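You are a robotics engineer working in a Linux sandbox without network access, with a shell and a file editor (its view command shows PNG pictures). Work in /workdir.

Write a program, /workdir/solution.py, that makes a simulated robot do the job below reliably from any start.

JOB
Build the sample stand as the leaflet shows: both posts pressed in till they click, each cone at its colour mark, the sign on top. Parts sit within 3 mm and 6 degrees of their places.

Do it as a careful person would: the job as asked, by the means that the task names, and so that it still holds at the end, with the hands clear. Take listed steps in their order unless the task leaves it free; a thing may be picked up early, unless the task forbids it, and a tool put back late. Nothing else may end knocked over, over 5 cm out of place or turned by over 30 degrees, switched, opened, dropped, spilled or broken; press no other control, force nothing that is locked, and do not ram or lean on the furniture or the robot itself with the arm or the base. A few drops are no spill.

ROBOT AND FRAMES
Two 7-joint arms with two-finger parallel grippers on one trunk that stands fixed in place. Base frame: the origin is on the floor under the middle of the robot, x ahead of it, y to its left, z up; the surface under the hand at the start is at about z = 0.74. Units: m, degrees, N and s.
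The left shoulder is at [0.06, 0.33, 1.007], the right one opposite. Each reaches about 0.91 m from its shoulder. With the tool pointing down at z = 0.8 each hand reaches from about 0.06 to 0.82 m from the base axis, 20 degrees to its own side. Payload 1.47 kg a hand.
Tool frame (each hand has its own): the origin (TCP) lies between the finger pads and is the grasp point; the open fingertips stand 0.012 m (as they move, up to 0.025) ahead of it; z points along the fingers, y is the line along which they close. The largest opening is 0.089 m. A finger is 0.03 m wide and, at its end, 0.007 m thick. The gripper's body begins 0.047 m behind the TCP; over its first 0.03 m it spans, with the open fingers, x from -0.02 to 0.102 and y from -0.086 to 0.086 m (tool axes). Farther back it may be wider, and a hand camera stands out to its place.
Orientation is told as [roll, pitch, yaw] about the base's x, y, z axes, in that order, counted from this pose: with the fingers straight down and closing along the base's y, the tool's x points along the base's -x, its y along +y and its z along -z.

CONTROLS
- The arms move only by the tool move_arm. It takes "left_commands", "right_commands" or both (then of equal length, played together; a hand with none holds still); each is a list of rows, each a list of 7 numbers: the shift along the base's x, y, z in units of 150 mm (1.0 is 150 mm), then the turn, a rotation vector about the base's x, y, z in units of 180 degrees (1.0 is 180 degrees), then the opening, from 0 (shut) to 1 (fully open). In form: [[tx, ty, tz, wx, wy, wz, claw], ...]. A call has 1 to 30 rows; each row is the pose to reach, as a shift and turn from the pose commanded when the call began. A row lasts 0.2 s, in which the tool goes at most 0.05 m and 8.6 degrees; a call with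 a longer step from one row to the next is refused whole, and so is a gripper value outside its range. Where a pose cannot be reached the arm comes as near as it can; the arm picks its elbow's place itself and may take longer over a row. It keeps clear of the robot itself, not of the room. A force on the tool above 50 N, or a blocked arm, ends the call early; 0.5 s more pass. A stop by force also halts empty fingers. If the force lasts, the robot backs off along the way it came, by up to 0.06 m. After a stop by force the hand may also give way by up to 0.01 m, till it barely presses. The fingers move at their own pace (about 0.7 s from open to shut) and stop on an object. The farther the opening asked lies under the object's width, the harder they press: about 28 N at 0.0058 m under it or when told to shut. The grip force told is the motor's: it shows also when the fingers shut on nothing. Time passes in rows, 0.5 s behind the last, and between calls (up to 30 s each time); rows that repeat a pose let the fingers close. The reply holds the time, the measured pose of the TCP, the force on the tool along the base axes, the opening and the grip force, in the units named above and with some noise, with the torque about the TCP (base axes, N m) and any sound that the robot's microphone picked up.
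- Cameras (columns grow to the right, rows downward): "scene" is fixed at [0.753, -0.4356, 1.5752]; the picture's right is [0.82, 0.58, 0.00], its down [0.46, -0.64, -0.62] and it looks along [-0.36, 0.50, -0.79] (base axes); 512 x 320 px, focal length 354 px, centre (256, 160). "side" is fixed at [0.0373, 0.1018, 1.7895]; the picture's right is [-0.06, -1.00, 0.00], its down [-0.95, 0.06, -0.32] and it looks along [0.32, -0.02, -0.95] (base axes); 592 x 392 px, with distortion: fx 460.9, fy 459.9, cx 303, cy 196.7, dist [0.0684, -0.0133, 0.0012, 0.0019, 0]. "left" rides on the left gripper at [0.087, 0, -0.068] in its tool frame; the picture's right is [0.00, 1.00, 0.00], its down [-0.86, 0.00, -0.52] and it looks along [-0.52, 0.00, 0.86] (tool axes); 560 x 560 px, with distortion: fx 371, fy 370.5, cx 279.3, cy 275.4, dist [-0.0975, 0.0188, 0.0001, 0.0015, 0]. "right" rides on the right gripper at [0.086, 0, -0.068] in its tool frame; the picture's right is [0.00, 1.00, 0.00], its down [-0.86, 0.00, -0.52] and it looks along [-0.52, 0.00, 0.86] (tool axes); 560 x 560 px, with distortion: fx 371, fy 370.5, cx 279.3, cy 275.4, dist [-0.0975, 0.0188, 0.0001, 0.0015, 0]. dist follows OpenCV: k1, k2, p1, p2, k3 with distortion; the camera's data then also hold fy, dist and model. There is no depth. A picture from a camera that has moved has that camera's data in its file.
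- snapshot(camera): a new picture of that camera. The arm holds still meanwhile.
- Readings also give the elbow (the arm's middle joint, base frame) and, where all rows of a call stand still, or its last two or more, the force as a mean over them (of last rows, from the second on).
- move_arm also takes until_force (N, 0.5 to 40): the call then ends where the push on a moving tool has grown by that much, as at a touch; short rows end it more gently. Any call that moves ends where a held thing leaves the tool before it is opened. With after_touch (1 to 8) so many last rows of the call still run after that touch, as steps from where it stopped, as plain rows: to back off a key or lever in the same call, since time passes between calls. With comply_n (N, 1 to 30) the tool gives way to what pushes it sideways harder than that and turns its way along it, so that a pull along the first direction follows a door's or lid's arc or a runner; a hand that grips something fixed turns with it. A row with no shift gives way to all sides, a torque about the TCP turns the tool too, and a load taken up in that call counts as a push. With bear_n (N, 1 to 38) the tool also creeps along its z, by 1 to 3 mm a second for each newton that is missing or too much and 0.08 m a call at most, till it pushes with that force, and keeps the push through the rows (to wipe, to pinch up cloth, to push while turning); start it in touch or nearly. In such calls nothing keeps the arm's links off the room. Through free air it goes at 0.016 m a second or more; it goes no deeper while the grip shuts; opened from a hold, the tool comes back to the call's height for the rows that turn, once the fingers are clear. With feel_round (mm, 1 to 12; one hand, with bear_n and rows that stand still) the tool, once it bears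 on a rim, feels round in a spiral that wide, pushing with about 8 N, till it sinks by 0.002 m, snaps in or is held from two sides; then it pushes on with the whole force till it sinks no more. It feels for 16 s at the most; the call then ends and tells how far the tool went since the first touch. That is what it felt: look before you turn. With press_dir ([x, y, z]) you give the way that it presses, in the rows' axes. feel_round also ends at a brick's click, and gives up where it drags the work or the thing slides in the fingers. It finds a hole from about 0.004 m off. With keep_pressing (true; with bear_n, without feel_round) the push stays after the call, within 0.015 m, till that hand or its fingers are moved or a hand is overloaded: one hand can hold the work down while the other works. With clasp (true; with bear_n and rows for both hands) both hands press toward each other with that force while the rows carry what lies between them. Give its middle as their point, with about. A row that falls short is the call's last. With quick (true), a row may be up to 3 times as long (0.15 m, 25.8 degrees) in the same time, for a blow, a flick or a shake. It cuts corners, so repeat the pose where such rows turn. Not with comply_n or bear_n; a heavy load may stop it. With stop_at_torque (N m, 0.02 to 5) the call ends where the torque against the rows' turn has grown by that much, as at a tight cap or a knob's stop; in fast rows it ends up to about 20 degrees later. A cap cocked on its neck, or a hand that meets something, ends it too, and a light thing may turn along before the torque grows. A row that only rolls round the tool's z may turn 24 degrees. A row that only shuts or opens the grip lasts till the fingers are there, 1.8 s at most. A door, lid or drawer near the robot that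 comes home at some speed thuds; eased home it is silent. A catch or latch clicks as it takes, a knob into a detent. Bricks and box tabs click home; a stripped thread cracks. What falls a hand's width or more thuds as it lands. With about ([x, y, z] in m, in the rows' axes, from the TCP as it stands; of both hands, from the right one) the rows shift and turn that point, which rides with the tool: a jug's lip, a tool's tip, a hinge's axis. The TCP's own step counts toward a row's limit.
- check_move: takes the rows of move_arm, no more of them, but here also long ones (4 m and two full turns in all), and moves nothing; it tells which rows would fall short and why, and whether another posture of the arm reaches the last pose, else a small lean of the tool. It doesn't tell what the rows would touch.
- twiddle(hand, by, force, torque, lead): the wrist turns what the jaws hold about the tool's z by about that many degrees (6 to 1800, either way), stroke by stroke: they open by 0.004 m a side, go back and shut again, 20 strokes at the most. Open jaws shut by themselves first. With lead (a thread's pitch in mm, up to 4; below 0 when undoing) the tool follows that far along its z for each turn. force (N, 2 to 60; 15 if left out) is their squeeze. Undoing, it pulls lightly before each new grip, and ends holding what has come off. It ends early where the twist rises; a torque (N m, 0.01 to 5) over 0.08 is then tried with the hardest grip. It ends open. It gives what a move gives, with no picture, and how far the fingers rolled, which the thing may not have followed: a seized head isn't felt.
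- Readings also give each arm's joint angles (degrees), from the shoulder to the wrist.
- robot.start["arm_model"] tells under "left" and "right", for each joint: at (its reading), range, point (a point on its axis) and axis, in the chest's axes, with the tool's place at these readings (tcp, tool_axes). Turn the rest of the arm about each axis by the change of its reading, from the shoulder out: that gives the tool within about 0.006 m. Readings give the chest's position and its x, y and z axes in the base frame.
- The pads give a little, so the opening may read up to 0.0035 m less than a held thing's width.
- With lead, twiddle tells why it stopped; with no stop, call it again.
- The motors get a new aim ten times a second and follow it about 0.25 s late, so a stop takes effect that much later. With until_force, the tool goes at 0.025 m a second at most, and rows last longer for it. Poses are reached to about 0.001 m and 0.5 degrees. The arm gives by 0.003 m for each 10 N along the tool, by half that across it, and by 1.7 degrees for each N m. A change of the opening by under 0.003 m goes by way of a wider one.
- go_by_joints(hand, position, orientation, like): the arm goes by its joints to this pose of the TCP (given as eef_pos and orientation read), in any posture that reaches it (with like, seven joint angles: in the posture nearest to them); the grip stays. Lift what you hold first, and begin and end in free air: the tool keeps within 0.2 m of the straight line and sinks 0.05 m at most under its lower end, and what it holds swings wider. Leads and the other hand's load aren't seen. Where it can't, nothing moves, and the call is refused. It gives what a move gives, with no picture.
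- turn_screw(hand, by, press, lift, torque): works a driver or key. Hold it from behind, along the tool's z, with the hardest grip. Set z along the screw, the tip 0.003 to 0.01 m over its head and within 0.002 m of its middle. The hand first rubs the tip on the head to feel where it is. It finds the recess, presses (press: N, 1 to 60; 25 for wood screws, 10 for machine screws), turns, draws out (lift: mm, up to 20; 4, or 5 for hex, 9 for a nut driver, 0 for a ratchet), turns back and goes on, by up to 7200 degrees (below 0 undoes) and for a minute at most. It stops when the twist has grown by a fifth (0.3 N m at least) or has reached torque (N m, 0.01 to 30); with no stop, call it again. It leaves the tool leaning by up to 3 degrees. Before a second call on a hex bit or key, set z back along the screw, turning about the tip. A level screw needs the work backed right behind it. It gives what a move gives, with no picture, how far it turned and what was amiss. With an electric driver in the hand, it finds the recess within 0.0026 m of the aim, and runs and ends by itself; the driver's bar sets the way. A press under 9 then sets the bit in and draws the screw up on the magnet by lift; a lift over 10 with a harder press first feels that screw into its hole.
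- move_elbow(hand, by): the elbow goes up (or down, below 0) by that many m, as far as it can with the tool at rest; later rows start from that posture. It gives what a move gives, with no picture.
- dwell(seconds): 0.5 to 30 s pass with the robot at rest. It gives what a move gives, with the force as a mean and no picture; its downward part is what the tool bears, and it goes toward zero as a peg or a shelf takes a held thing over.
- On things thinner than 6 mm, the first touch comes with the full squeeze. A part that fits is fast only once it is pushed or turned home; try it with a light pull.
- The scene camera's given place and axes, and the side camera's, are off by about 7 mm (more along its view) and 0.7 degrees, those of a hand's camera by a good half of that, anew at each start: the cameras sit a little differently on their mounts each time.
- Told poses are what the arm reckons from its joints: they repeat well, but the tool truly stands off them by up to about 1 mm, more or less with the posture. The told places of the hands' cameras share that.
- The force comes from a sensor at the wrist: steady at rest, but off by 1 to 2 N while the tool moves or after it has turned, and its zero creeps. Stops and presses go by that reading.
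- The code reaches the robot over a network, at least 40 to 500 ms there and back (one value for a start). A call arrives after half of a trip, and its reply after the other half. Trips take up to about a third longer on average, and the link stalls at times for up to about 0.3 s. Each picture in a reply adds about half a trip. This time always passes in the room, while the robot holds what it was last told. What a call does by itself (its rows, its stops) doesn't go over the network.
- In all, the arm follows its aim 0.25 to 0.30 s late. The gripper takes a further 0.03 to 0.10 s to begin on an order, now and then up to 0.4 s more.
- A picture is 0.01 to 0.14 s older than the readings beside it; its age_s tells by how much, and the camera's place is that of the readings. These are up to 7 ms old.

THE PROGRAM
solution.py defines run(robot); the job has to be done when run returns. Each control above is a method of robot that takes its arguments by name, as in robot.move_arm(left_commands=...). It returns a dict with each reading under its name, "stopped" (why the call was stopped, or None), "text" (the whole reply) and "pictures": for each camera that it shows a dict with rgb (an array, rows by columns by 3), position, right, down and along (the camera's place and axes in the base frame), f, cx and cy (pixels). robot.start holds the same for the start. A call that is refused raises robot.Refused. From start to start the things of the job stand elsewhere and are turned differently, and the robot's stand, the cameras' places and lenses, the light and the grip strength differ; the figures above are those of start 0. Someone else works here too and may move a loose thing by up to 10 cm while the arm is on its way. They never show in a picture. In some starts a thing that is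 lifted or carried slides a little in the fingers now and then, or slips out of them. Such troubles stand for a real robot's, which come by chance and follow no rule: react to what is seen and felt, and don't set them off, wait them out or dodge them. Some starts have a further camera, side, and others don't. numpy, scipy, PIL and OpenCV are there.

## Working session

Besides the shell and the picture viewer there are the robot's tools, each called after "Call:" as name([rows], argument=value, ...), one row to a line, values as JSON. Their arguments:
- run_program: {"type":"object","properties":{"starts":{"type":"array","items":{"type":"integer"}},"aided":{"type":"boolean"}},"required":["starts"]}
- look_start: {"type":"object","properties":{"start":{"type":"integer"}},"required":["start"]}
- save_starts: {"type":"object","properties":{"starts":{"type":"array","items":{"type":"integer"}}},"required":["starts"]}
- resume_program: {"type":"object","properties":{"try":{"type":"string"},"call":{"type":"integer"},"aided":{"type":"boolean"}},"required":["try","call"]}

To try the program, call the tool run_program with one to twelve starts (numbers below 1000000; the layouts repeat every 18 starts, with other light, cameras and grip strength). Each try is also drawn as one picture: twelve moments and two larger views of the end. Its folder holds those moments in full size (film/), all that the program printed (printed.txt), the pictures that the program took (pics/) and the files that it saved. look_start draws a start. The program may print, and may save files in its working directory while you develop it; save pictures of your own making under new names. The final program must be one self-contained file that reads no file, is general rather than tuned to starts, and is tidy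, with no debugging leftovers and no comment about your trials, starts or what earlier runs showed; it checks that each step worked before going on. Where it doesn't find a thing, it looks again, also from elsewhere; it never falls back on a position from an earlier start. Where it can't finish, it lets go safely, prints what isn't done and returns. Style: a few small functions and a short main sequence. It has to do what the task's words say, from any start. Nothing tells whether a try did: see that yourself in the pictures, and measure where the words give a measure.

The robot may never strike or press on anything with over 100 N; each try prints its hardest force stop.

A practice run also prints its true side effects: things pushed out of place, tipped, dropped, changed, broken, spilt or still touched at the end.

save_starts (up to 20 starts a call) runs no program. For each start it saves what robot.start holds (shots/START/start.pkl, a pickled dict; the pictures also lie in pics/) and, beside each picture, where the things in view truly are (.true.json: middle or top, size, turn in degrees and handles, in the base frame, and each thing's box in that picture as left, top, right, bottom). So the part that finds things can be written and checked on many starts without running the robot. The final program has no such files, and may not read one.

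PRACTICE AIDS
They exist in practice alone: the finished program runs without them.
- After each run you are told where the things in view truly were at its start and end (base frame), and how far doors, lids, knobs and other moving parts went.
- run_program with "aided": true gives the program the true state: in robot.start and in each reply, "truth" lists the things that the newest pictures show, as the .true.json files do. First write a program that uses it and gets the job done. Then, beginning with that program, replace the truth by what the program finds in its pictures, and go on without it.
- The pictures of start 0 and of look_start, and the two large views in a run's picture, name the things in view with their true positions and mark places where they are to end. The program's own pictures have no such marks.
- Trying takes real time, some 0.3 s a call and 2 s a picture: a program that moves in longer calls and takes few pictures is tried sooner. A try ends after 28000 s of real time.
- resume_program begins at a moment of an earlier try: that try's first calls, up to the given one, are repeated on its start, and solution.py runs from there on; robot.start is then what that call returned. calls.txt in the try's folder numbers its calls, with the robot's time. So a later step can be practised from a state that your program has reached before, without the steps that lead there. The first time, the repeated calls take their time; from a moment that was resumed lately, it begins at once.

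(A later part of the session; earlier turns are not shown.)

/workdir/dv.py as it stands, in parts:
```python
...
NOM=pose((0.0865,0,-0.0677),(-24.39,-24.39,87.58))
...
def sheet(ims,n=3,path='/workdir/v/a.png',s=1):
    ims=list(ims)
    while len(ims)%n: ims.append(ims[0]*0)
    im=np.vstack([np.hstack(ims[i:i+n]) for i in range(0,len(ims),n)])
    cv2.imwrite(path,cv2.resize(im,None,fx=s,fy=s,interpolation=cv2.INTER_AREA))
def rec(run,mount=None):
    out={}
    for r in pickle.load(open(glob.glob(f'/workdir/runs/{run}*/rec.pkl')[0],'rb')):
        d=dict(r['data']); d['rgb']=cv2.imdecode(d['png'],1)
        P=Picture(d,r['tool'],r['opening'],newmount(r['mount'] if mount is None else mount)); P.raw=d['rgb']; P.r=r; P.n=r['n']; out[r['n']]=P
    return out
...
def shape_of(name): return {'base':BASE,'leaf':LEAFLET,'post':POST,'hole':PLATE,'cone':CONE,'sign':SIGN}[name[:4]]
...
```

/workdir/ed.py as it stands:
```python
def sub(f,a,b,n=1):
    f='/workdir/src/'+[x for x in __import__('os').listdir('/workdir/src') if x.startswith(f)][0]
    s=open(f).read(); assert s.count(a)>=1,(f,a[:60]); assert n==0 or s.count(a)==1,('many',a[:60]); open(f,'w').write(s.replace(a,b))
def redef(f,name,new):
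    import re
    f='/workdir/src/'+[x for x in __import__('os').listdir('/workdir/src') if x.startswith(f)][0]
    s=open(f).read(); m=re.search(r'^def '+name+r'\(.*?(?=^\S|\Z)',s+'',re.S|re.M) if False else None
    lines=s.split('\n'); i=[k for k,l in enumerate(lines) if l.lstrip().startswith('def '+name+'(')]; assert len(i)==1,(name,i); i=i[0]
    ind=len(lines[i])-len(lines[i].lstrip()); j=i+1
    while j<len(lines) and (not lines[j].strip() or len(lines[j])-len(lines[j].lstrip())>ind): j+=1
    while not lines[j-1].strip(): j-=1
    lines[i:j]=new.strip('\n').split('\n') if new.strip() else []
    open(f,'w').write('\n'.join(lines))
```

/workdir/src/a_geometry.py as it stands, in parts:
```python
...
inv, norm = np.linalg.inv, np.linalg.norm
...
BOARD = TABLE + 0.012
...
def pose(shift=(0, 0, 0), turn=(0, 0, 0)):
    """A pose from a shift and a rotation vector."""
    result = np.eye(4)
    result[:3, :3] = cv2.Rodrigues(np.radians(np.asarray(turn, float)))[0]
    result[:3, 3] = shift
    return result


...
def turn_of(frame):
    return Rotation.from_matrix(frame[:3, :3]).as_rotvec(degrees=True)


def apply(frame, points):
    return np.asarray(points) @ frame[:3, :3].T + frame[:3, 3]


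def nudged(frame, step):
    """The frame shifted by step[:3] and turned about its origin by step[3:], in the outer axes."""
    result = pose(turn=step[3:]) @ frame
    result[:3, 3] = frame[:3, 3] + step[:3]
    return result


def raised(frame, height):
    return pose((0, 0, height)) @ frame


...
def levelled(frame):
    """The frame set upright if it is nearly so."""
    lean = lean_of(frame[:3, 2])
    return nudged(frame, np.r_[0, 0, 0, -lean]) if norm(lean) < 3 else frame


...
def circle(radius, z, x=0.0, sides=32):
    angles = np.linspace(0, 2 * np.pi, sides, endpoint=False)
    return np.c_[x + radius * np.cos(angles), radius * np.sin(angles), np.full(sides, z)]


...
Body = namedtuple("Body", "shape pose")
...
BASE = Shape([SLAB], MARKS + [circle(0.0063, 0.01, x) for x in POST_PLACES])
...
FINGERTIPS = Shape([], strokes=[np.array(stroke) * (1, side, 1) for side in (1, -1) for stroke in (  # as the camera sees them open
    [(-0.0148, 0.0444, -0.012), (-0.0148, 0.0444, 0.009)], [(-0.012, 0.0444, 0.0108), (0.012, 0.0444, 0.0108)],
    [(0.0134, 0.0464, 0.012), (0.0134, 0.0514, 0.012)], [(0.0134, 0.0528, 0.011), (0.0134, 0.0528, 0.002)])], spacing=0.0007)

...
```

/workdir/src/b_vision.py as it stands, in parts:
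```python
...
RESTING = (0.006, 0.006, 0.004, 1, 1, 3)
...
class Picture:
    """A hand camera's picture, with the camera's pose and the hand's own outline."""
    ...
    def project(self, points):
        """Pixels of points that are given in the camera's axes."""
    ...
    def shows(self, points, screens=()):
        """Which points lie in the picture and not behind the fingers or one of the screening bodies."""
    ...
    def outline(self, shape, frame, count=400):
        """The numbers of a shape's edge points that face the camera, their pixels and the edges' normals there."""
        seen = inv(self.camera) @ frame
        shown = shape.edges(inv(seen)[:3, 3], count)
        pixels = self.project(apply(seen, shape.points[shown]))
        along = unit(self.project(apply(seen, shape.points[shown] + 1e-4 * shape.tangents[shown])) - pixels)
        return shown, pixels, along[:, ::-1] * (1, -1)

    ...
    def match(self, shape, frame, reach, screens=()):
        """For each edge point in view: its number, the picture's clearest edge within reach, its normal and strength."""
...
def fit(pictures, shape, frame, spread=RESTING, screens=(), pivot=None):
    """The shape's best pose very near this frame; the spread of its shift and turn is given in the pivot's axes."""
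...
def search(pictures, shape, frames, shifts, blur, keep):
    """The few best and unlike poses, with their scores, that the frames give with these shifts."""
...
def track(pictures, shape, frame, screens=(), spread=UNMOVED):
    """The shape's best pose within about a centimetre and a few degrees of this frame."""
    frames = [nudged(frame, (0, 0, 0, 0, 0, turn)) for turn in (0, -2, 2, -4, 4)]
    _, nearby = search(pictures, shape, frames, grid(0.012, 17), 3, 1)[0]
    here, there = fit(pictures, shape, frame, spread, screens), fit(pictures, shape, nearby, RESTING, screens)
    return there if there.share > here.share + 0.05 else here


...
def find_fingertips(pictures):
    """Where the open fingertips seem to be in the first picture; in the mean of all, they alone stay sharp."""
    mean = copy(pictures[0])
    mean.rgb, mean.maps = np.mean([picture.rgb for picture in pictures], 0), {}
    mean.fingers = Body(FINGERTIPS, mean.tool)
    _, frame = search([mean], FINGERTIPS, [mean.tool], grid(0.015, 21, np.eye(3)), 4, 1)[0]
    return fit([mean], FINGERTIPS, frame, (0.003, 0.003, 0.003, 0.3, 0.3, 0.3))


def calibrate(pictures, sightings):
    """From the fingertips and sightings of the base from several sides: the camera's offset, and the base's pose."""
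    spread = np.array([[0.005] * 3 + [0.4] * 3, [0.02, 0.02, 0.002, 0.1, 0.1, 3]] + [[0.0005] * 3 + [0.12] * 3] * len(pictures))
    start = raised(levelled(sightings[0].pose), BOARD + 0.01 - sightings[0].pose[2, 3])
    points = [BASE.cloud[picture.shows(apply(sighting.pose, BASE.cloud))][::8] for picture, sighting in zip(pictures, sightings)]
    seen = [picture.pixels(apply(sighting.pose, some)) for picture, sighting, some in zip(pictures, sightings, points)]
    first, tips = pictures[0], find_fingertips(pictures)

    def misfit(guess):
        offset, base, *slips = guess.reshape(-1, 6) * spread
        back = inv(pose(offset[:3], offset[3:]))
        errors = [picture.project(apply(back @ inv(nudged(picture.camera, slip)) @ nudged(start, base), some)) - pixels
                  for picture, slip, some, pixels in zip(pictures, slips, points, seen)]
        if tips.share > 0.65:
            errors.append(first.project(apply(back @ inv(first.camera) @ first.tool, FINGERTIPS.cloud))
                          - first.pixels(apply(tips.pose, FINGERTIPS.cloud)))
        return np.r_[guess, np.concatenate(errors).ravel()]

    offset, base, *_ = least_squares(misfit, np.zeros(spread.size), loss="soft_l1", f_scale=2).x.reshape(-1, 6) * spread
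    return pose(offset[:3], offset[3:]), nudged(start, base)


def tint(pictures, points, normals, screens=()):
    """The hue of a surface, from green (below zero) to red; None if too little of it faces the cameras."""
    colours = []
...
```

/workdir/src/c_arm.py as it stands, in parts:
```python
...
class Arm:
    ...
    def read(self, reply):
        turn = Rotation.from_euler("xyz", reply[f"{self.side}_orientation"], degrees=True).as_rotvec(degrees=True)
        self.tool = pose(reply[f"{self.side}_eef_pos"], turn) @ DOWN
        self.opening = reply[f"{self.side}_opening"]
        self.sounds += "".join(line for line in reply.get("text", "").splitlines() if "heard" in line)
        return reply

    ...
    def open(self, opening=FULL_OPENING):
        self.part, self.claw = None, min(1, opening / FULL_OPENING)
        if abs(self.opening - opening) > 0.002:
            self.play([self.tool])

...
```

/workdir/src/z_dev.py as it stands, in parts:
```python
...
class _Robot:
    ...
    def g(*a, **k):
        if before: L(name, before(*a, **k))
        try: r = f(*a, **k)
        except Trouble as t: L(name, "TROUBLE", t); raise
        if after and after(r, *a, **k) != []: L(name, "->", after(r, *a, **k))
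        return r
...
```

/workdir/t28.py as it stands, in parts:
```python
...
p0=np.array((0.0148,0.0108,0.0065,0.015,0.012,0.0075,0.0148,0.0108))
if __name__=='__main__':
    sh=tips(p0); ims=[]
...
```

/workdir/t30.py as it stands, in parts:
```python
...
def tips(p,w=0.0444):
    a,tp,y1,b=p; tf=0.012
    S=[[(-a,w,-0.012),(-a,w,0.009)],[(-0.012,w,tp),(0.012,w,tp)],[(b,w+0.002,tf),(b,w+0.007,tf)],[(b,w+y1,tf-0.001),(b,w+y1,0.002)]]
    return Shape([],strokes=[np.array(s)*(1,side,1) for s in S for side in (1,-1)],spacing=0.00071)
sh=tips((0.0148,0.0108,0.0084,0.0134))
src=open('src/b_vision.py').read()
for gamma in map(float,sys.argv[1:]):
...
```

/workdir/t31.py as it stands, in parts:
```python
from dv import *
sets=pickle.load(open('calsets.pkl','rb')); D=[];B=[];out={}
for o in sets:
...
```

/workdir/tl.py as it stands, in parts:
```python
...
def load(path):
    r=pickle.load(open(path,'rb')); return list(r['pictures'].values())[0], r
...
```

```bash
cd /workdir && cat > t32.py <<'E'
# collect, per run and arm: calibration pictures and the later pictures in which the stand was measured
from dv import *
import re
out=[]; seen=set()
for d in sorted(glob.glob('runs/0*'))[::-1]:
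    if not os.path.exists(d+'/rec.pkl') or not os.path.exists(d+'/log.txt') or os.path.basename(d)<'008': continue
    log=open(d+'/log.txt').read(); R=pickle.load(open(d+'/rec.pkl','rb')); last=[]; cur={}; st=d.split('_')[1]
    if st in seen: continue
    for l in log.split('\n'):
        m=re.search(r'picture (\d+)',l)
        if m: last.append(int(m[1]))
        if 'mount ====' in l: part=l.split('= ')[1]
        m=re.search(r'calibrate -> .*\((\S+)\) tilt',l)
        if m and len(last)>=5:
            rs=[R[n-1] for n in last[-5:]]; b=np.array(eval(m[1])); tb=(min((0.435,0.485,0.535),key=lambda v:abs(v-b[0])),round((b[1]-0.02)/0.05)*0.05+0.02,0.762)
            cur[rs[0]['side']]=dict(run=os.path.basename(d),side=rs[0]['side'],recs=rs,base=tb,later=[]); seen.add(st)
        if 'feel_round' in l: break
        m=re.search(r'track -> (BASE\w*)',l)
        if m: shape=m[1]
        if 'measure_stand ->' in l and R[last[-1]-1]['side'] in cur: cur[R[last[-1]-1]['side']]['later'].append((part,shape,R[last[-1]-1]))
    out+=cur.values()
print(len(out),sum(len(o['later']) for o in out)); pickle.dump(out,open('calsets.pkl','wb'))
E
python t32.py
cat > t33.py <<'E'
from dv import *
import dv
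sets=pickle.load(open('calsets.pkl','rb'))
def pic(r,mount):
    d=dict(r['data']); d['rgb']=cv2.imdecode(d['png'],1); P=dv.Picture(d,r['tool'],r['opening'],mount); P.raw=d['rgb']; return P
src=open('src/b_vision.py').read()
def trial(name,*subs,verbose=False):
    s=src
    for a,b in subs: assert a in s,a; s=s.replace(a,b)
    exec(s,dv.__dict__); B=[]; E={}
    for o in sets:
        Ps=[pic(r,NOM) for r in o['recs']]; T=pose(o['base'],(0,0,-90)); S=[dv.track([P],BASE,T,spread=RESTING) for P in Ps]
        off,base=dv.calibrate(*zip(*[(P,x) for P,x in zip(Ps,S) if x.share>0.65])); base=levelled(base)
        B.append([*(base[:3,3]-o['base'])*1e3,turn_of(inv(T)@base)[2]]); line=''
        for part,shape,r in o['later']:
            P=pic(r,NOM@off); scr=[Body(shape_of(n),F) for n,F,st in r['known'] if n[:4] not in('base','leaf') and not (st and n[:4] in ('post','hole') and shape!='BASE')]
            sg=dv.track([P],getattr(dv,shape),base,scr); F=levelled(sg.pose)
            places={'post':[0.108 if part=='post 1' else -0.108],'hole':[0.108,-0.108],'sign':[0.108,-0.108],'cone':[0]}[part[:4]]
            e=max((((F@pose((x,0,0)))-(T@pose((x,0,0))))[:2,3]*1e3 for x in places),key=norm); E.setdefault(part[:4],[]).append(e); line+=f' {part[:4]}{e.round(1)}'
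        if verbose: print(o['run'],o['side'][0],(off[:3,3]*1e3).round(1),turn_of(off).round(2),np.round(B[-1],1),line)
    print(name,'base',np.mean(B,0).round(2),np.std(B,0).round(2),' '.join(f"{k} {np.sqrt(np.mean(np.square(v))*2):.2f}/{norm(v,axis=1).max():.1f}" for k,v in sorted(E.items())),flush=True)
if __name__=='__main__':
    trial('now',verbose=True)
    free=("(0.003, 0.003, 0.003, 0.3, 0.3, 0.3)","(0.004, 0.004, 0.004, 1, 1, 1)")
    trial('free tips',free)
    trial('free tips, rot slip .04',free,("[0.12] * 3","[0.04] * 3"))
    trial('free tips, slip .8mm .04',free,("[0.0005] * 3 + [0.12] * 3","[0.0008] * 3 + [0.04] * 3"))
    trial('no tips',("tips.share > 0.65","False"))
E
python t33.py
```

```text
28 70
013_start8 l [-1.7 -1.9  0.5] [ 0.32  0.09 -0.06] [ 0.   0.1 -1.   0. ]  post[0.1 0.5] post[-0.3  0.4] hole[-0.2  0.7]
013_start8 r [-0.1 -3.8  4.6] [-0.28  0.07 -0.07] [ 1.3 -0.4 -1.7 -0. ]  cone[ 0.6 -0.5] cone[1.2 0.1] cone[ 0.9 -0.7] sign[ 1.3 -0.3]
013_start7 l [3.8 1.5 5. ] [-0.15  0.09 -0.45] [ 0.4  0.1 -0.9 -0. ]  post[0.4 0.7] post[0.2 0.5] hole[0.2 0.3]
013_start7 r [-0.1  1.2 -1.3] [-0.34 -0.12  0.18] [ 0.3 -0.  -0.3 -0. ]  cone[ 0.2 -0.7] cone[ 0.2 -0.3] cone[ 0.5 -0.5] sign[ 0.6 -0.1]
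013_start6 l [ 1.8 -2.2 -7.9] [ 0.03 -0.04  0.67] [ 0.2 -1.2  1.4  0.1]  post[0.5 0.5] post[0.4 0.9] hole[ 1.6 -0.3]
013_start6 r [-0.1  0.2  4.2] [-0.07 -0.08 -0.07] [-0.  -0.7 -1.4  0.1] 
013_start16 l [ 1.3  2.1 -1.5] [0.08 0.06 0.09] [-0.2 -0.6 -0.3 -0.1]  post[-0.1 -0.2] post[-0.3 -0.3] hole[-0.6 -0.4]
013_start16 r [-1.6  2.2 -8.8] [ 0.01 -0.06  0.53] [-1.   0.5  1.2  0.1]  cone[0.2 0.5] cone[-0.3  0.4] cone[0.5 0.8] sign[-0.9  0.7]
013_start14 l [0.9 0.1 7. ] [ 0.03 -0.13 -0.09] [ 0.8  0.3 -0.9 -0. ]  post[0.8 0.4] post[0.3 0.7] hole[1.1 0.6] cone[0.1 0.5]
013_start14 r [ 4.2 -1.6  4.3] [-0.14 -0.16 -0.42] [ 0.9  0.3 -0.7 -0.1]  cone[ 0.4 -0.2] cone[ 0.8 -0.4] sign[1.  0.2]
013_start10 l [ 1.1 -0.4  0.6] [-0.06  0.19 -0.04] [ 0.1 -0.4 -0.5  0. ]  post[-0.2 -0.5] post[-0.2 -0.3] hole[-0.5 -0.2]
013_start10 r [-0.4 -0.1  4.4] [0.33 0.21 0.13] [-0.4  0.2 -1.5  0.1]  cone[-0.6 -0.4] cone[-0.3  0.6] cone[-0.4 -0.2]
012_start9 l [2.5 0.8 6.6] [-0.15  0.17 -0.15] [ 0.1 -0.  -1.4 -0. ]  post[0.4 0.7] post[-0.1  0.4] hole[1.3 0.1] cone[ 0.  -0.4]
012_start9 r [ 3.3  5.2 -0.4] [-0.28 -0.11 -0.1 ] [ 0.1  0.5 -0.3 -0. ]  cone[-0.2  0.5] cone[-0.2 -0.4] sign[0.5 0.1]
012_start5 l [-1.1  3.9 -4.8] [-0.15  0.27 -0.13] [-0.2 -1.2  2.1 -0.3]  post[ 0.4 -0.1] post[ 0.7 -0.3] hole[ 1.3 -0.7]
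012_start5 r [ 0.  -4.6  0.3] [-0.21  0.1  -0.11] [ 0.   0.  -0.7 -0.1]  cone[-0.2  0. ] cone[ 0.  -0.7] cone[ 0.5 -0.6] sign[-0.4 -0.3]
012_start17 l [0.1 3.1 1.9] [-0.13  0.29  0.09] [-0.6  0.  -0.6 -0. ]  post[-0.4  0.2] post[-0.4  0.2] hole[-0.9  0.4]
012_start17 r [2.8 1.4 8. ] [-0.01  0.27  0.06] [ 0.3  0.3 -2.2 -0.2] 
012_start1 l [-0.   3.5 -4.1] [0.32 0.02 0.13] [0.3 0.2 0.2 0.1]  post[0.4 0.8] post[0.6 0.6]
012_start1 r [ 0.5 -3.  -8.4] [ 0.26  0.19 -0.41] [ 0.3 -0.2 -0.  -0.2] 
011_start2 l [-2.4  1.4 -0.8] [-0.16  0.13  0.07] [ 0.4 -0.3  0.3  0. ]  post[0.1 0. ] post[ 0.2 -0.1] hole[0.5 0.1] sign[0.4 0.3]
011_start2 r [-1.5  3.7 -3.7] [ 0.26 -0.28  0.3 ] [ 0.2  0.1 -0.2  0.1]  cone[ 0.3 -0.4] cone[ 0.2 -0. ] cone[-0.2 -0.7] sign[ 0.3 -0.1]
011_start0 l [6.2 0.5 1.9] [-0.25  0.09 -0.23] [ 0.3  0.2 -0.7 -0. ]  post[0.1 0.7] post[-0.   0.6] hole[0.4 0.5]
011_start0 r [ 4.  -1.8  5. ] [-0.11 -0.07  0.15] [ 0.1  0.1 -1.4  0. ] 
009_start3 l [ 2.7  0.9 -0.5] [ 0.54 -0.1   0.02] [ 0.5 -0.6 -0.1 -0. ]  post[ 0.  -0.1] post[ 0.3 -0.3] hole[-0.2  0.3]
009_start3 r [-1.2 -1.3  0.6] [-0.18  0.28 -0.19] [ 0.2 -0.2 -0.8 -0.1] 
008_start4 l [5.2 3.3 3.5] [-0.19  0.01 -0.29] [ 0.7  1.2 -0.2  0.1] 
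008_start4 r [1.  0.3 0.5] [ 0.09 -0.29 -0.21] [ 0.4  0.6 -0.5 -0. ] 
now base [ 0.2  -0.05 -0.47 -0.02] [0.44 0.51 0.92 0.09] cone 0.67/1.2 hole 0.98/1.7 post 0.61/1.0 sign 0.81/1.3
free tips base [ 0.2  -0.05 -0.47 -0.02] [0.44 0.52 0.92 0.08] cone 0.68/1.2 hole 0.96/1.4 post 0.63/1.0 sign 0.79/1.4
free tips, rot slip .04 base [ 0.2   0.06 -0.46 -0.01] [0.43 0.44 0.78 0.06] cone 0.67/1.2 hole 0.92/1.4 post 0.63/1.1 sign 0.80/1.4
free tips, slip .8mm .04 base [ 0.2   0.03 -0.46 -0.01] [0.43 0.45 0.79 0.07] cone 0.67/1.2 hole 0.94/1.4 post 0.63/1.1 sign 0.81/1.4
no tips base [ 0.11  0.04 -0.02 -0.02] [0.43 0.56 0.62 0.11] cone 1.05/2.2 hole 1.20/2.5 post 1.06/2.4 sign 0.92/1.3
```

```bash
cd /workdir && python - <<'E'
from ed import *
sub('b',"(0.003, 0.003, 0.003, 0.3, 0.3, 0.3)","(0.004, 0.004, 0.004, 1, 1, 1)")
sub('b',"[0.12] * 3","[0.05] * 3")
sub('a','''    [(-0.0148, 0.0444, -0.012), (-0.0148, 0.0444, 0.009)], [(-0.012, 0.0444, 0.0108), (0.012, 0.0444, 0.0108)],
    [(0.0134, 0.0464, 0.012), (0.0134, 0.0514, 0.012)], [(0.0134, 0.0528, 0.011), (0.0134, 0.0528, 0.002)])]''',
'''    [(-0.0146, 0.0444, -0.012), (-0.0146, 0.0444, 0.008)], [(-0.012, 0.0444, 0.0103), (0.012, 0.0444, 0.0103)],
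    [(0.0136, 0.0464, 0.0115), (0.0136, 0.0514, 0.0115)], [(0.0136, 0.0528, 0.0105), (0.0136, 0.0528, 0.002)])]''')
E
cat > t34.py <<'E'
from t33 import *
trial('now')
Z=[]
for o in sets:
    Ps=[pic(r,NOM) for r in o['recs']]; T=pose(o['base'],(0,0,-90)); S=[track([P],BASE,T,spread=RESTING) for P in Ps]
    pictures,sightings=zip(*[(P,x) for P,x in zip(Ps,S) if x.share>0.65]); off,base=calibrate(pictures,sightings)
    # sharpness of the camera: width of the fingertip edges
    P=pictures[0]; tips=find_fingertips(pictures); sn,found,n,w=P.outline(FINGERTIPS,tips.pose)+(0,)
    mean=np.mean([p.raw for p in pictures],0).astype(np.float32); offs=np.arange(-5,5.1,0.25)
    prof=cv2.remap(mean,np.float32(found[:,None]+offs[:,None]*n[:,None]),None,cv2.INTER_CUBIC).mean(2); g=abs(np.diff(prof,axis=1)); width=np.median(abs(prof[:,0]-prof[:,-1])/g.max(1))/4
    Z.append((off[2,3]*1e3,(base[2,3]-0.762)*1e3,width,P.raw.mean()))
Z=np.array(Z); print(Z[np.argsort(Z[:,0])].round(1).tolist()); print(np.corrcoef(Z.T).round(2))
E
python t34.py
```

```text
now base [ 0.08  0.05  0.01 -0.03] [0.44 0.44 0.79 0.12] cone 0.63/1.2 hole 1.01/1.8 post 0.59/1.0 sign 0.79/1.4
[[-9.3, 1.5, 1.8, 145.7], [-8.9, 0.3, 1.5, 116.6], [-8.4, 1.5, 1.9, 100.7], [-5.2, 2.3, 1.4, 104.0], [-4.6, 0.7, 1.6, 92.7], [-4.3, 0.3, 1.1, 109.5], [-2.0, 0.1, 1.3, 99.4], [-1.8, 0.1, 1.1, 106.7], [-1.3, 0.6, 1.4, 98.4], [-1.1, 0.3, 1.9, 92.8], [-1.0, 0.1, 1.5, 112.3], [-0.2, -0.1, 1.1, 117.1], [-0.0, -0.4, 1.4, 106.7], [0.0, -0.0, 2.1, 111.3], [0.1, -0.3, 2.3, 125.6], [0.1, -0.1, 1.4, 92.4], [1.4, -0.3, 1.4, 95.0], [1.4, -0.2, 1.4, 98.1], [3.0, 0.3, 1.3, 120.5], [3.7, -0.8, 1.6, 113.0], [3.7, -0.3, 1.8, 133.1], [3.9, -0.8, 1.3, 105.8], [3.9, 0.2, 1.7, 93.7], [4.1, -1.1, 1.5, 88.9], [4.5, -0.8, 1.1, 103.9], [6.1, -0.9, 1.4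, 103.4], [6.5, -0.4, 1.4, 93.1], [7.5, -1.5, 1.3, 101.2]]
[[ 1.   -0.81 -0.18 -0.28]
 [-0.81  1.    0.19  0.19]
 [-0.18  0.19  1.    0.22]
 [-0.28  0.19  0.22  1.  ]]
```

```bash
cd /workdir && python - <<'E'
from ed import *
redef('b','calibrate','''
def calibrate(pictures, sightings):
    """From the fingertips and sightings of the base from several sides: the camera's offset and zoom, and the base's pose."""
    spread = np.r_[0.007, [0.005] * 3, [0.4] * 3, (0.02, 0.02, 0.001, 0.1, 0.1, 3), ([0.0005] * 3 + [0.05] * 3) * len(pictures)]
    start = raised(levelled(sightings[0].pose), BOARD + 0.01 - sightings[0].pose[2, 3])
    points = [BASE.cloud[picture.shows(apply(sighting.pose, BASE.cloud))][::8] for picture, sighting in zip(pictures, sightings)]
    seen = [picture.pixels(apply(sighting.pose, some)) for picture, sighting, some in zip(pictures, sightings, points)]
    first, tips = pictures[0], find_fingertips(pictures)

    def unpack(guess):
        offset, base, *slips = (guess * spread)[1:].reshape(-1, 6)
        return pose(offset[:3], offset[3:]), 1 + guess[0] * spread[0], nudged(start, base), slips

    def misfit(guess):
        offset, zoom, base, slips = unpack(guess)
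        views = [(inv(nudged(picture.camera, slip) @ offset) @ base, some, pixels)
                 for picture, slip, some, pixels in zip(pictures, slips, points, seen)]
        if tips.share > 0.65:
            views.append((inv(first.camera @ offset) @ first.tool, FINGERTIPS.cloud, first.pixels(apply(tips.pose, FINGERTIPS.cloud))))
        errors = [zoom * (first.project(apply(frame, some)) - first.centre) + first.centre - pixels for frame, some, pixels in views]
        return np.r_[guess, np.concatenate(errors).ravel()]

    return unpack(least_squares(misfit, np.zeros(len(spread)), loss="soft_l1", f_scale=2).x)[:3]
''')
s=open('t33.py').read()
s=s.replace("def pic(r,mount):","def pic(r,mount,zoom=1):").replace("P.raw=d['rgb']; return P","P.raw=d['rgb']; P.focal=P.focal*zoom; return P").replace("off,base=dv.cal","off,zoom,base=dv.cal").replace("P=pic(r,NOM@off)","P=pic(r,NOM@off,zoom)").replace("turn_of(off).round(2),","turn_of(off).round(2),round((zoom-1)*100,2),")
s=s[:s.index("if __name__")]+'''if __name__=='__main__':
    trial('now',verbose=True)
    trial('no zoom',("np.r_[0.007,","np.r_[0.00001,"))
    trial('tips .5',("(0.004, 0.004, 0.004, 1, 1, 1)","(0.004, 0.004, 0.004, .5,.5,.5)"))
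    trial('z free',("0.02, 0.02, 0.001","0.02, 0.02, 0.01"))
'''
open('t33.py','w').write(s)
E
python t33.py
```

```text
013_start8 l [-1.8 -1.9  0.3] [ 0.27  0.11 -0.07] -0.25 [-0.3  0.2  0.1  0. ]  post[-0.1  0.3] post[-0.4  0.2] hole[-0.3  0.5]
013_start8 r [-0.1 -3.8  4.1] [-0.33  0.08 -0.08] -0.04 [ 1.2 -0.3 -0.9 -0. ]  cone[ 0.6 -0.4] cone[ 1.2 -0. ] cone[ 0.9 -0.5] sign[ 1.4 -0.2]
013_start7 l [4.9 2.1 3.8] [-0.13 -0.14  0.  ] 0.09 [-0.3  0.2  0.  -0.5]  post[-0.  1.] post[-0.3  0.6] hole[-1.4 -1. ]
013_start7 r [ 0.   1.3 -1.9] [-0.37 -0.13  0.2 ] 0.12 [ 0.4 -0.1 -0.1 -0.1]  cone[ 0.3 -0.5] cone[ 0.2 -0.3] cone[ 0.6 -0.6] sign[ 0.7 -0.1]
013_start6 l [ 1.9 -2.  -8.8] [ 0.04 -0.03  0.8 ] 0.27 [ 0.1 -0.6  0.9  0. ]  post[0.3 0.8] post[0.2 1. ] hole[ 1.5 -0.1]
013_start6 r [-0.1  0.1  3.9] [-0.14 -0.07 -0.07] -0.16 [-0.2 -0.8 -0.5  0.1] 
013_start16 l [ 1.2  2.2 -1.9] [0.05 0.08 0.1 ] -0.09 [-0.4 -0.5  0.3 -0.1]  post[-0.3 -0.2] post[-0.4 -0.4] hole[-0.7 -0.5]
013_start16 r [-1.5  2.3 -9.7] [ 0.05 -0.06  0.62] 0.31 [-0.8  0.4  0.8 -0. ]  cone[0.5 0.7] cone[-0.2  0.7] cone[0.2 0.9] sign[-0.4  0.7]
013_start14 l [0.9 0.2 6.5] [ 0.01 -0.12 -0.11] -0.0 [ 0.7  0.3 -0.3 -0. ]  post[0.7 0.3] post[0.3 0.6] hole[1.1 0.5] cone[0.1 0.3]
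013_start14 r [ 4.2 -1.5  3.6] [-0.14 -0.15 -0.48] 0.11 [ 0.8  0.4 -0.4 -0. ]  cone[0.3 0.2] cone[ 0.7 -0.3] sign[1.  0.4]
013_start10 l [ 1.  -0.3 -0. ] [-0.09  0.23 -0.04] 0.11 [ 0.1 -0.2 -0.3  0. ]  post[-0.3 -0.5] post[-0.3 -0.2] hole[-0.6 -0.2]
013_start10 r [-0.4 -0.1  4.3] [0.29 0.23 0.15] -0.31 [-0.7  0.3 -0.2  0.1]  cone[-0.6 -0.2] cone[-0.2  0.4] cone[-0.4  0.2]
012_start9 l [2.4 0.9 6. ] [-0.19  0.19 -0.18] 0.06 [ 0.   0.  -0.9  0. ]  post[0.3 0.7] post[-0.1  0.4] hole[1.2 0.1] cone[ 0.  -0.5]
012_start9 r [ 3.3  5.2 -1. ] [-0.32 -0.11 -0.12] 0.03 [ 0.1  0.4  0.  -0. ]  cone[-0.4 -0.1] cone[-0.3 -0.2] sign[0.4 0.3]
012_start5 l [-1.5  4.1 -6.2] [-0.09  0.45 -0.22] 0.76 [ 0.1 -0.6  0.7 -0.1]  post[0.3 0.3] post[ 0.5 -0.4] hole[ 0.2 -0.4]
012_start5 r [-0.  -4.5 -0.2] [-0.24  0.12 -0.12] 0.04 [-0.   0.1 -0.2 -0.1]  cone[-0.2  0.1] cone[ 0.  -0.8] cone[ 0.5 -0.5] sign[-0.3 -0.2]
012_start17 l [-0.1  3.1  1.3] [-0.18  0.35  0.1 ] 0.09 [-0.7  0.4 -0.3 -0. ]  post[-0.6  0.3] post[-0.5  0.2] hole[-1.   0.4]
012_start17 r [2.6 1.3 8.3] [-0.15  0.36  0.04] -0.63 [ 0.   0.2 -0.3 -0.1] 
012_start1 l [ 0.   3.5 -4.5] [ 0.31 -0.    0.15] -0.09 [0.1 0.2 0.8 0.1]  post[0.3 0.6] post[0.5 0.5]
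012_start1 r [ 0.3 -3.  -8.8] [ 0.25  0.26 -0.49] -0.13 [ 0.1 -0.1  0.5 -0.1] 
011_start2 l [-2.5  1.5 -1.6] [-0.17  0.15  0.06] 0.22 [ 0.4 -0.2  0.2  0. ]  post[0.1 0.1] post[0.1 0. ] hole[0.5 0.1] sign[0.4 0.3]
011_start2 r [-1.3  3.7 -4. ] [ 0.22 -0.34  0.37] -0.17 [-0.   0.   0.6  0. ]  cone[ 0.2 -0.4] cone[ 0.  -0.1] cone[-0.1 -0.6] sign[ 0.2 -0.3]
011_start0 l [6.1 0.5 1.4] [-0.3   0.12 -0.26] 0.0 [ 0.3  0.3 -0.2 -0. ]  post[0.1 0.7] post[-0.   0.5] hole[0.4 0.6]
011_start0 r [ 4.  -1.8  4.5] [-0.15 -0.05  0.16] -0.04 [-0.   0.2 -0.7  0. ] 
009_start3 l [ 2.7  1.  -0.9] [ 0.54 -0.1   0.02] -0.1 [ 0.2 -0.6  0.5 -0. ]  post[-0.1 -0.3] post[ 0.2 -0.5] hole[-0.1  0.1]
009_start3 r [-1.3 -1.3  0.1] [-0.21  0.34 -0.21] 0.01 [ 0.2 -0.2 -0.3 -0.1] 
008_start4 l [5.1 3.4 2.8] [-0.22  0.05 -0.36] 0.15 [0.8 1.3 0.  0.1] 
008_start4 r [ 1.   0.3 -0. ] [ 0.09 -0.3  -0.24] 0.02 [ 0.3  0.6 -0.  -0. ] 
now base [ 0.08  0.05 -0.02 -0.03] [0.43 0.45 0.48 0.12] cone 0.65/1.2 hole 1.01/1.7 post 0.61/1.0 sign 0.78/1.4
no zoom base [ 0.08  0.05  0.01 -0.03] [0.43 0.44 0.72 0.12] cone 0.64/1.2 hole 1.01/1.8 post 0.59/1.0 sign 0.78/1.4
tips .5 base [ 0.09  0.05 -0.04 -0.03] [0.44 0.44 0.51 0.12] cone 0.65/1.2 hole 1.01/1.7 post 0.60/1.0 sign 0.78/1.4
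z free base [ 0.08  0.05 -0.01 -0.03] [0.45 0.44 0.8  0.12] cone 0.64/1.2 hole 1.03/1.7 post 0.61/1.0 sign 0.80/1.4
```

```bash
cd /workdir && python - <<'E'
from ed import *
redef('b','calibrate','''
def calibrate(pictures, sightings):
    """From the fingertips and sightings of the base from several sides: the camera's offset, and the base's pose."""
    spread = np.array([[0.005] * 3 + [0.5] * 3, [0.02, 0.02, 0.002, 0.1, 0.1, 3]] + [[0.0005] * 3 + [0.05] * 3] * len(pictures))
    start = raised(levelled(sightings[0].pose), BOARD + 0.01 - sightings[0].pose[2, 3])
    points = [BASE.cloud[picture.shows(apply(sighting.pose, BASE.cloud))][::8] for picture, sighting in zip(pictures, sightings)]
    seen = [picture.pixels(apply(sighting.pose, some)) for picture, sighting, some in zip(pictures, sightings, points)]
    first, tips = pictures[0], find_fingertips(pictures)

    def misfit(guess):
        offset, base, *slips = guess.reshape(-1, 6) * spread
        back = inv(pose(offset[:3], offset[3:]))
        errors = [picture.project(apply(back @ inv(nudged(picture.camera, slip)) @ nudged(start, base), some)) - pixels
                  for picture, slip, some, pixels in zip(pictures, slips, points, seen)]
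        if tips.share > 0.75:
            errors.append(first.project(apply(back @ inv(first.camera) @ first.tool, FINGERTIPS.cloud))
                          - first.pixels(apply(tips.pose, FINGERTIPS.cloud)))
        return np.r_[guess, np.concatenate(errors).ravel()]

    offset, base, *_ = least_squares(misfit, np.zeros(spread.size), loss="soft_l1", f_scale=2).x.reshape(-1, 6) * spread
    return pose(offset[:3], offset[3:]), nudged(start, base)
''')
s=open('t33.py').read().replace("off,zoom,base=dv.cal","zoom=1; off,base=dv.cal"); open('t33.py','w').write(s)
E
cat > t35.py <<'E'
from t33 import *
ims=[]
for o in sets:
    Ps=[pic(r,NOM) for r in o['recs']]; s=find_fingertips(Ps)
    M=copy(Ps[0]); M.rgb=np.mean([P.rgb for P in Ps],0); M.maps={}; M.fingers=Body(FINGERTIPS,M.tool); s2=fit([M],FINGERTIPS,s.pose,(0.004,0.004,0.004,1,1,1))
    sn,found,n,w=M.match(FINGERTIPS,s.pose,2); e=np.sum((M.pixels(apply(s.pose,FINGERTIPS.points[sn]))-found)*n,1)
    print(o['run'],o['side'],round(s.share,2),round(s2.share,2),((inv(s.pose)@s2.pose)[:3,3]*1e3).round(2),turn_of(inv(s.pose)@s2.pose).round(2),np.sqrt(np.mean(e**2)).round(2),turn_of(inv(M.tool)@s.pose).round(2))
    if (o['run'],o['side']) in (('013_start7','left'),('012_start5','left')):
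        k=4; raw=np.clip(255*(M.rgb/255.)**0.55,0,255).astype(np.uint8); im=cv2.resize(np.ascontiguousarray(raw[...,::-1]),None,fx=k,fy=k,interpolation=cv2.INTER_CUBIC)
        for u in M.outline(FINGERTIPS,s.pose,2000)[1]: cv2.circle(im,tuple(int(v) for v in ((u+0.5)*k-0.5)*16),18,(0,255,255),-1,cv2.LINE_AA,4)
        im=im[::-1,::-1]; ims.append(np.hstack([im[90*k:260*k,60*k:180*k],im[90*k:260*k,380*k:500*k]]))
sheet(ims,2,s=0.8)
E
python t35.py
```

```text
013_start8 left 0.94 0.94 [-0.    0.01  0.  ] [ 0.03 -0.07  0.03] 0.19 [ 0.05 -0.14  0.11]
013_start8 right 0.94 0.94 [ 0.01  0.01 -0.  ] [0.01 0.13 0.02] 0.16 [-0.01  0.29  0.06]
013_start7 left 0.82 0.94 [-0.04  0.33 -0.78] [-0.26  0.2   0.53] 1.23 [0.13 0.06 0.  ]
013_start7 right 0.91 0.94 [ 0.01 -0.04 -0.  ] [-0.07  0.22 -0.07] 0.32 [-0.01  0.33 -0.26]
013_start6 left 0.91 0.91 [-0. -0. -0.] [ 0.   -0.08 -0.01] 0.22 [ 0.52 -0.17 -0.57]
013_start6 right 0.91 0.91 [-0.   -0.01  0.  ] [-0.02  0.1  -0.02] 0.24 [-0.12  0.24  0.07]
013_start16 left 0.91 0.91 [ 0.    0.01 -0.  ] [0.01 0.04 0.01] 0.24 [ 0.11  0.11 -0.06]
013_start16 right 0.91 0.91 [-0.   -0.01 -0.  ] [-0.02 -0.06 -0.03] 0.25 [ 0.31 -0.11 -0.45]
013_start14 left 0.94 0.94 [ 0.   -0.01 -0.  ] [-0.02  0.06 -0.01] 0.24 [-0.17  0.12  0.03]
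013_start14 right 0.91 0.91 [ 0.   -0.01  0.  ] [-0.01  0.02 -0.01] 0.27 [-0.4   0.02  0.31]
013_start10 left 0.94 0.94 [0.   0.02 0.  ] [0.03 0.09 0.04] 0.19 [0.09 0.15 0.09]
013_start10 right 0.94 0.94 [-0.    0.02 -0.  ] [ 0.03 -0.06  0.03] 0.25 [ 0.23 -0.1  -0.03]
012_start9 left 0.94 0.94 [0.01 0.03 0.  ] [0.04 0.1  0.05] 0.28 [0.03 0.19 0.19]
012_start9 right 0.91 0.91 [0.   0.   0.01] [0.01 0.17 0.02] 0.39 [-0.09  0.3   0.13]
012_start5 left 0.88 0.88 [ 0.    0.09 -0.01] [0.14 0.1  0.15] 0.37 [0.24 0.17 0.44]
012_start5 right 0.91 0.94 [-0.01  0.01 -0.  ] [0.02 0.14 0.03] 0.16 [-0.01  0.28  0.13]
012_start17 left 0.91 0.91 [-0.    0.04  0.  ] [0.06 0.11 0.05] 0.3 [ 0.29  0.19 -0.01]
012_start17 right 0.87 0.86 [-0.    0.04  0.  ] [0.07 0.02 0.07] 0.42 [0.32 0.04 0.13]
012_start1 left 0.91 0.91 [ 0. -0.  0.] [-0.   -0.01 -0.  ] 0.26 [ 0.11 -0.03 -0.11]
012_start1 right 0.91 0.91 [-0.    0.04 -0.  ] [ 0.06 -0.08  0.08] 0.31 [-0.13 -0.14  0.48]
011_start2 left 0.94 0.94 [0.   0.01 0.  ] [0.01 0.08 0.01] 0.23 [ 0.12  0.17 -0.05]
011_start2 right 0.91 0.91 [-0.   -0.05  0.  ] [-0.08  0.05 -0.09] 0.25 [-0.02  0.1  -0.39]
011_start0 left 0.88 0.91 [-0.01  0.02  0.  ] [0.04 0.09 0.04] 0.36 [-0.04  0.21  0.3 ]
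011_start0 right 0.91 0.92 [ 0.01 -0.01 -0.  ] [-0.02  0.06 -0.02] 0.34 [ 0.03  0.14 -0.16]
009_start3 left 0.91 0.91 [ 0.   -0.01 -0.01] [-0.02 -0.13 -0.01] 0.21 [-0.07 -0.25 -0.04]
009_start3 right 0.91 0.91 [-0.    0.04  0.  ] [0.07 0.03 0.08] 0.22 [0.07 0.05 0.29]
008_start4 left 0.91 0.91 [-0.01  0.01  0.  ] [0.02 0.14 0.03] 0.35 [-0.16  0.26  0.27]
008_start4 right 0.94 0.94 [ 0.   -0.03 -0.  ] [-0.06 -0.01 -0.05] 0.11 [-0.4  -0.04  0.06]
```

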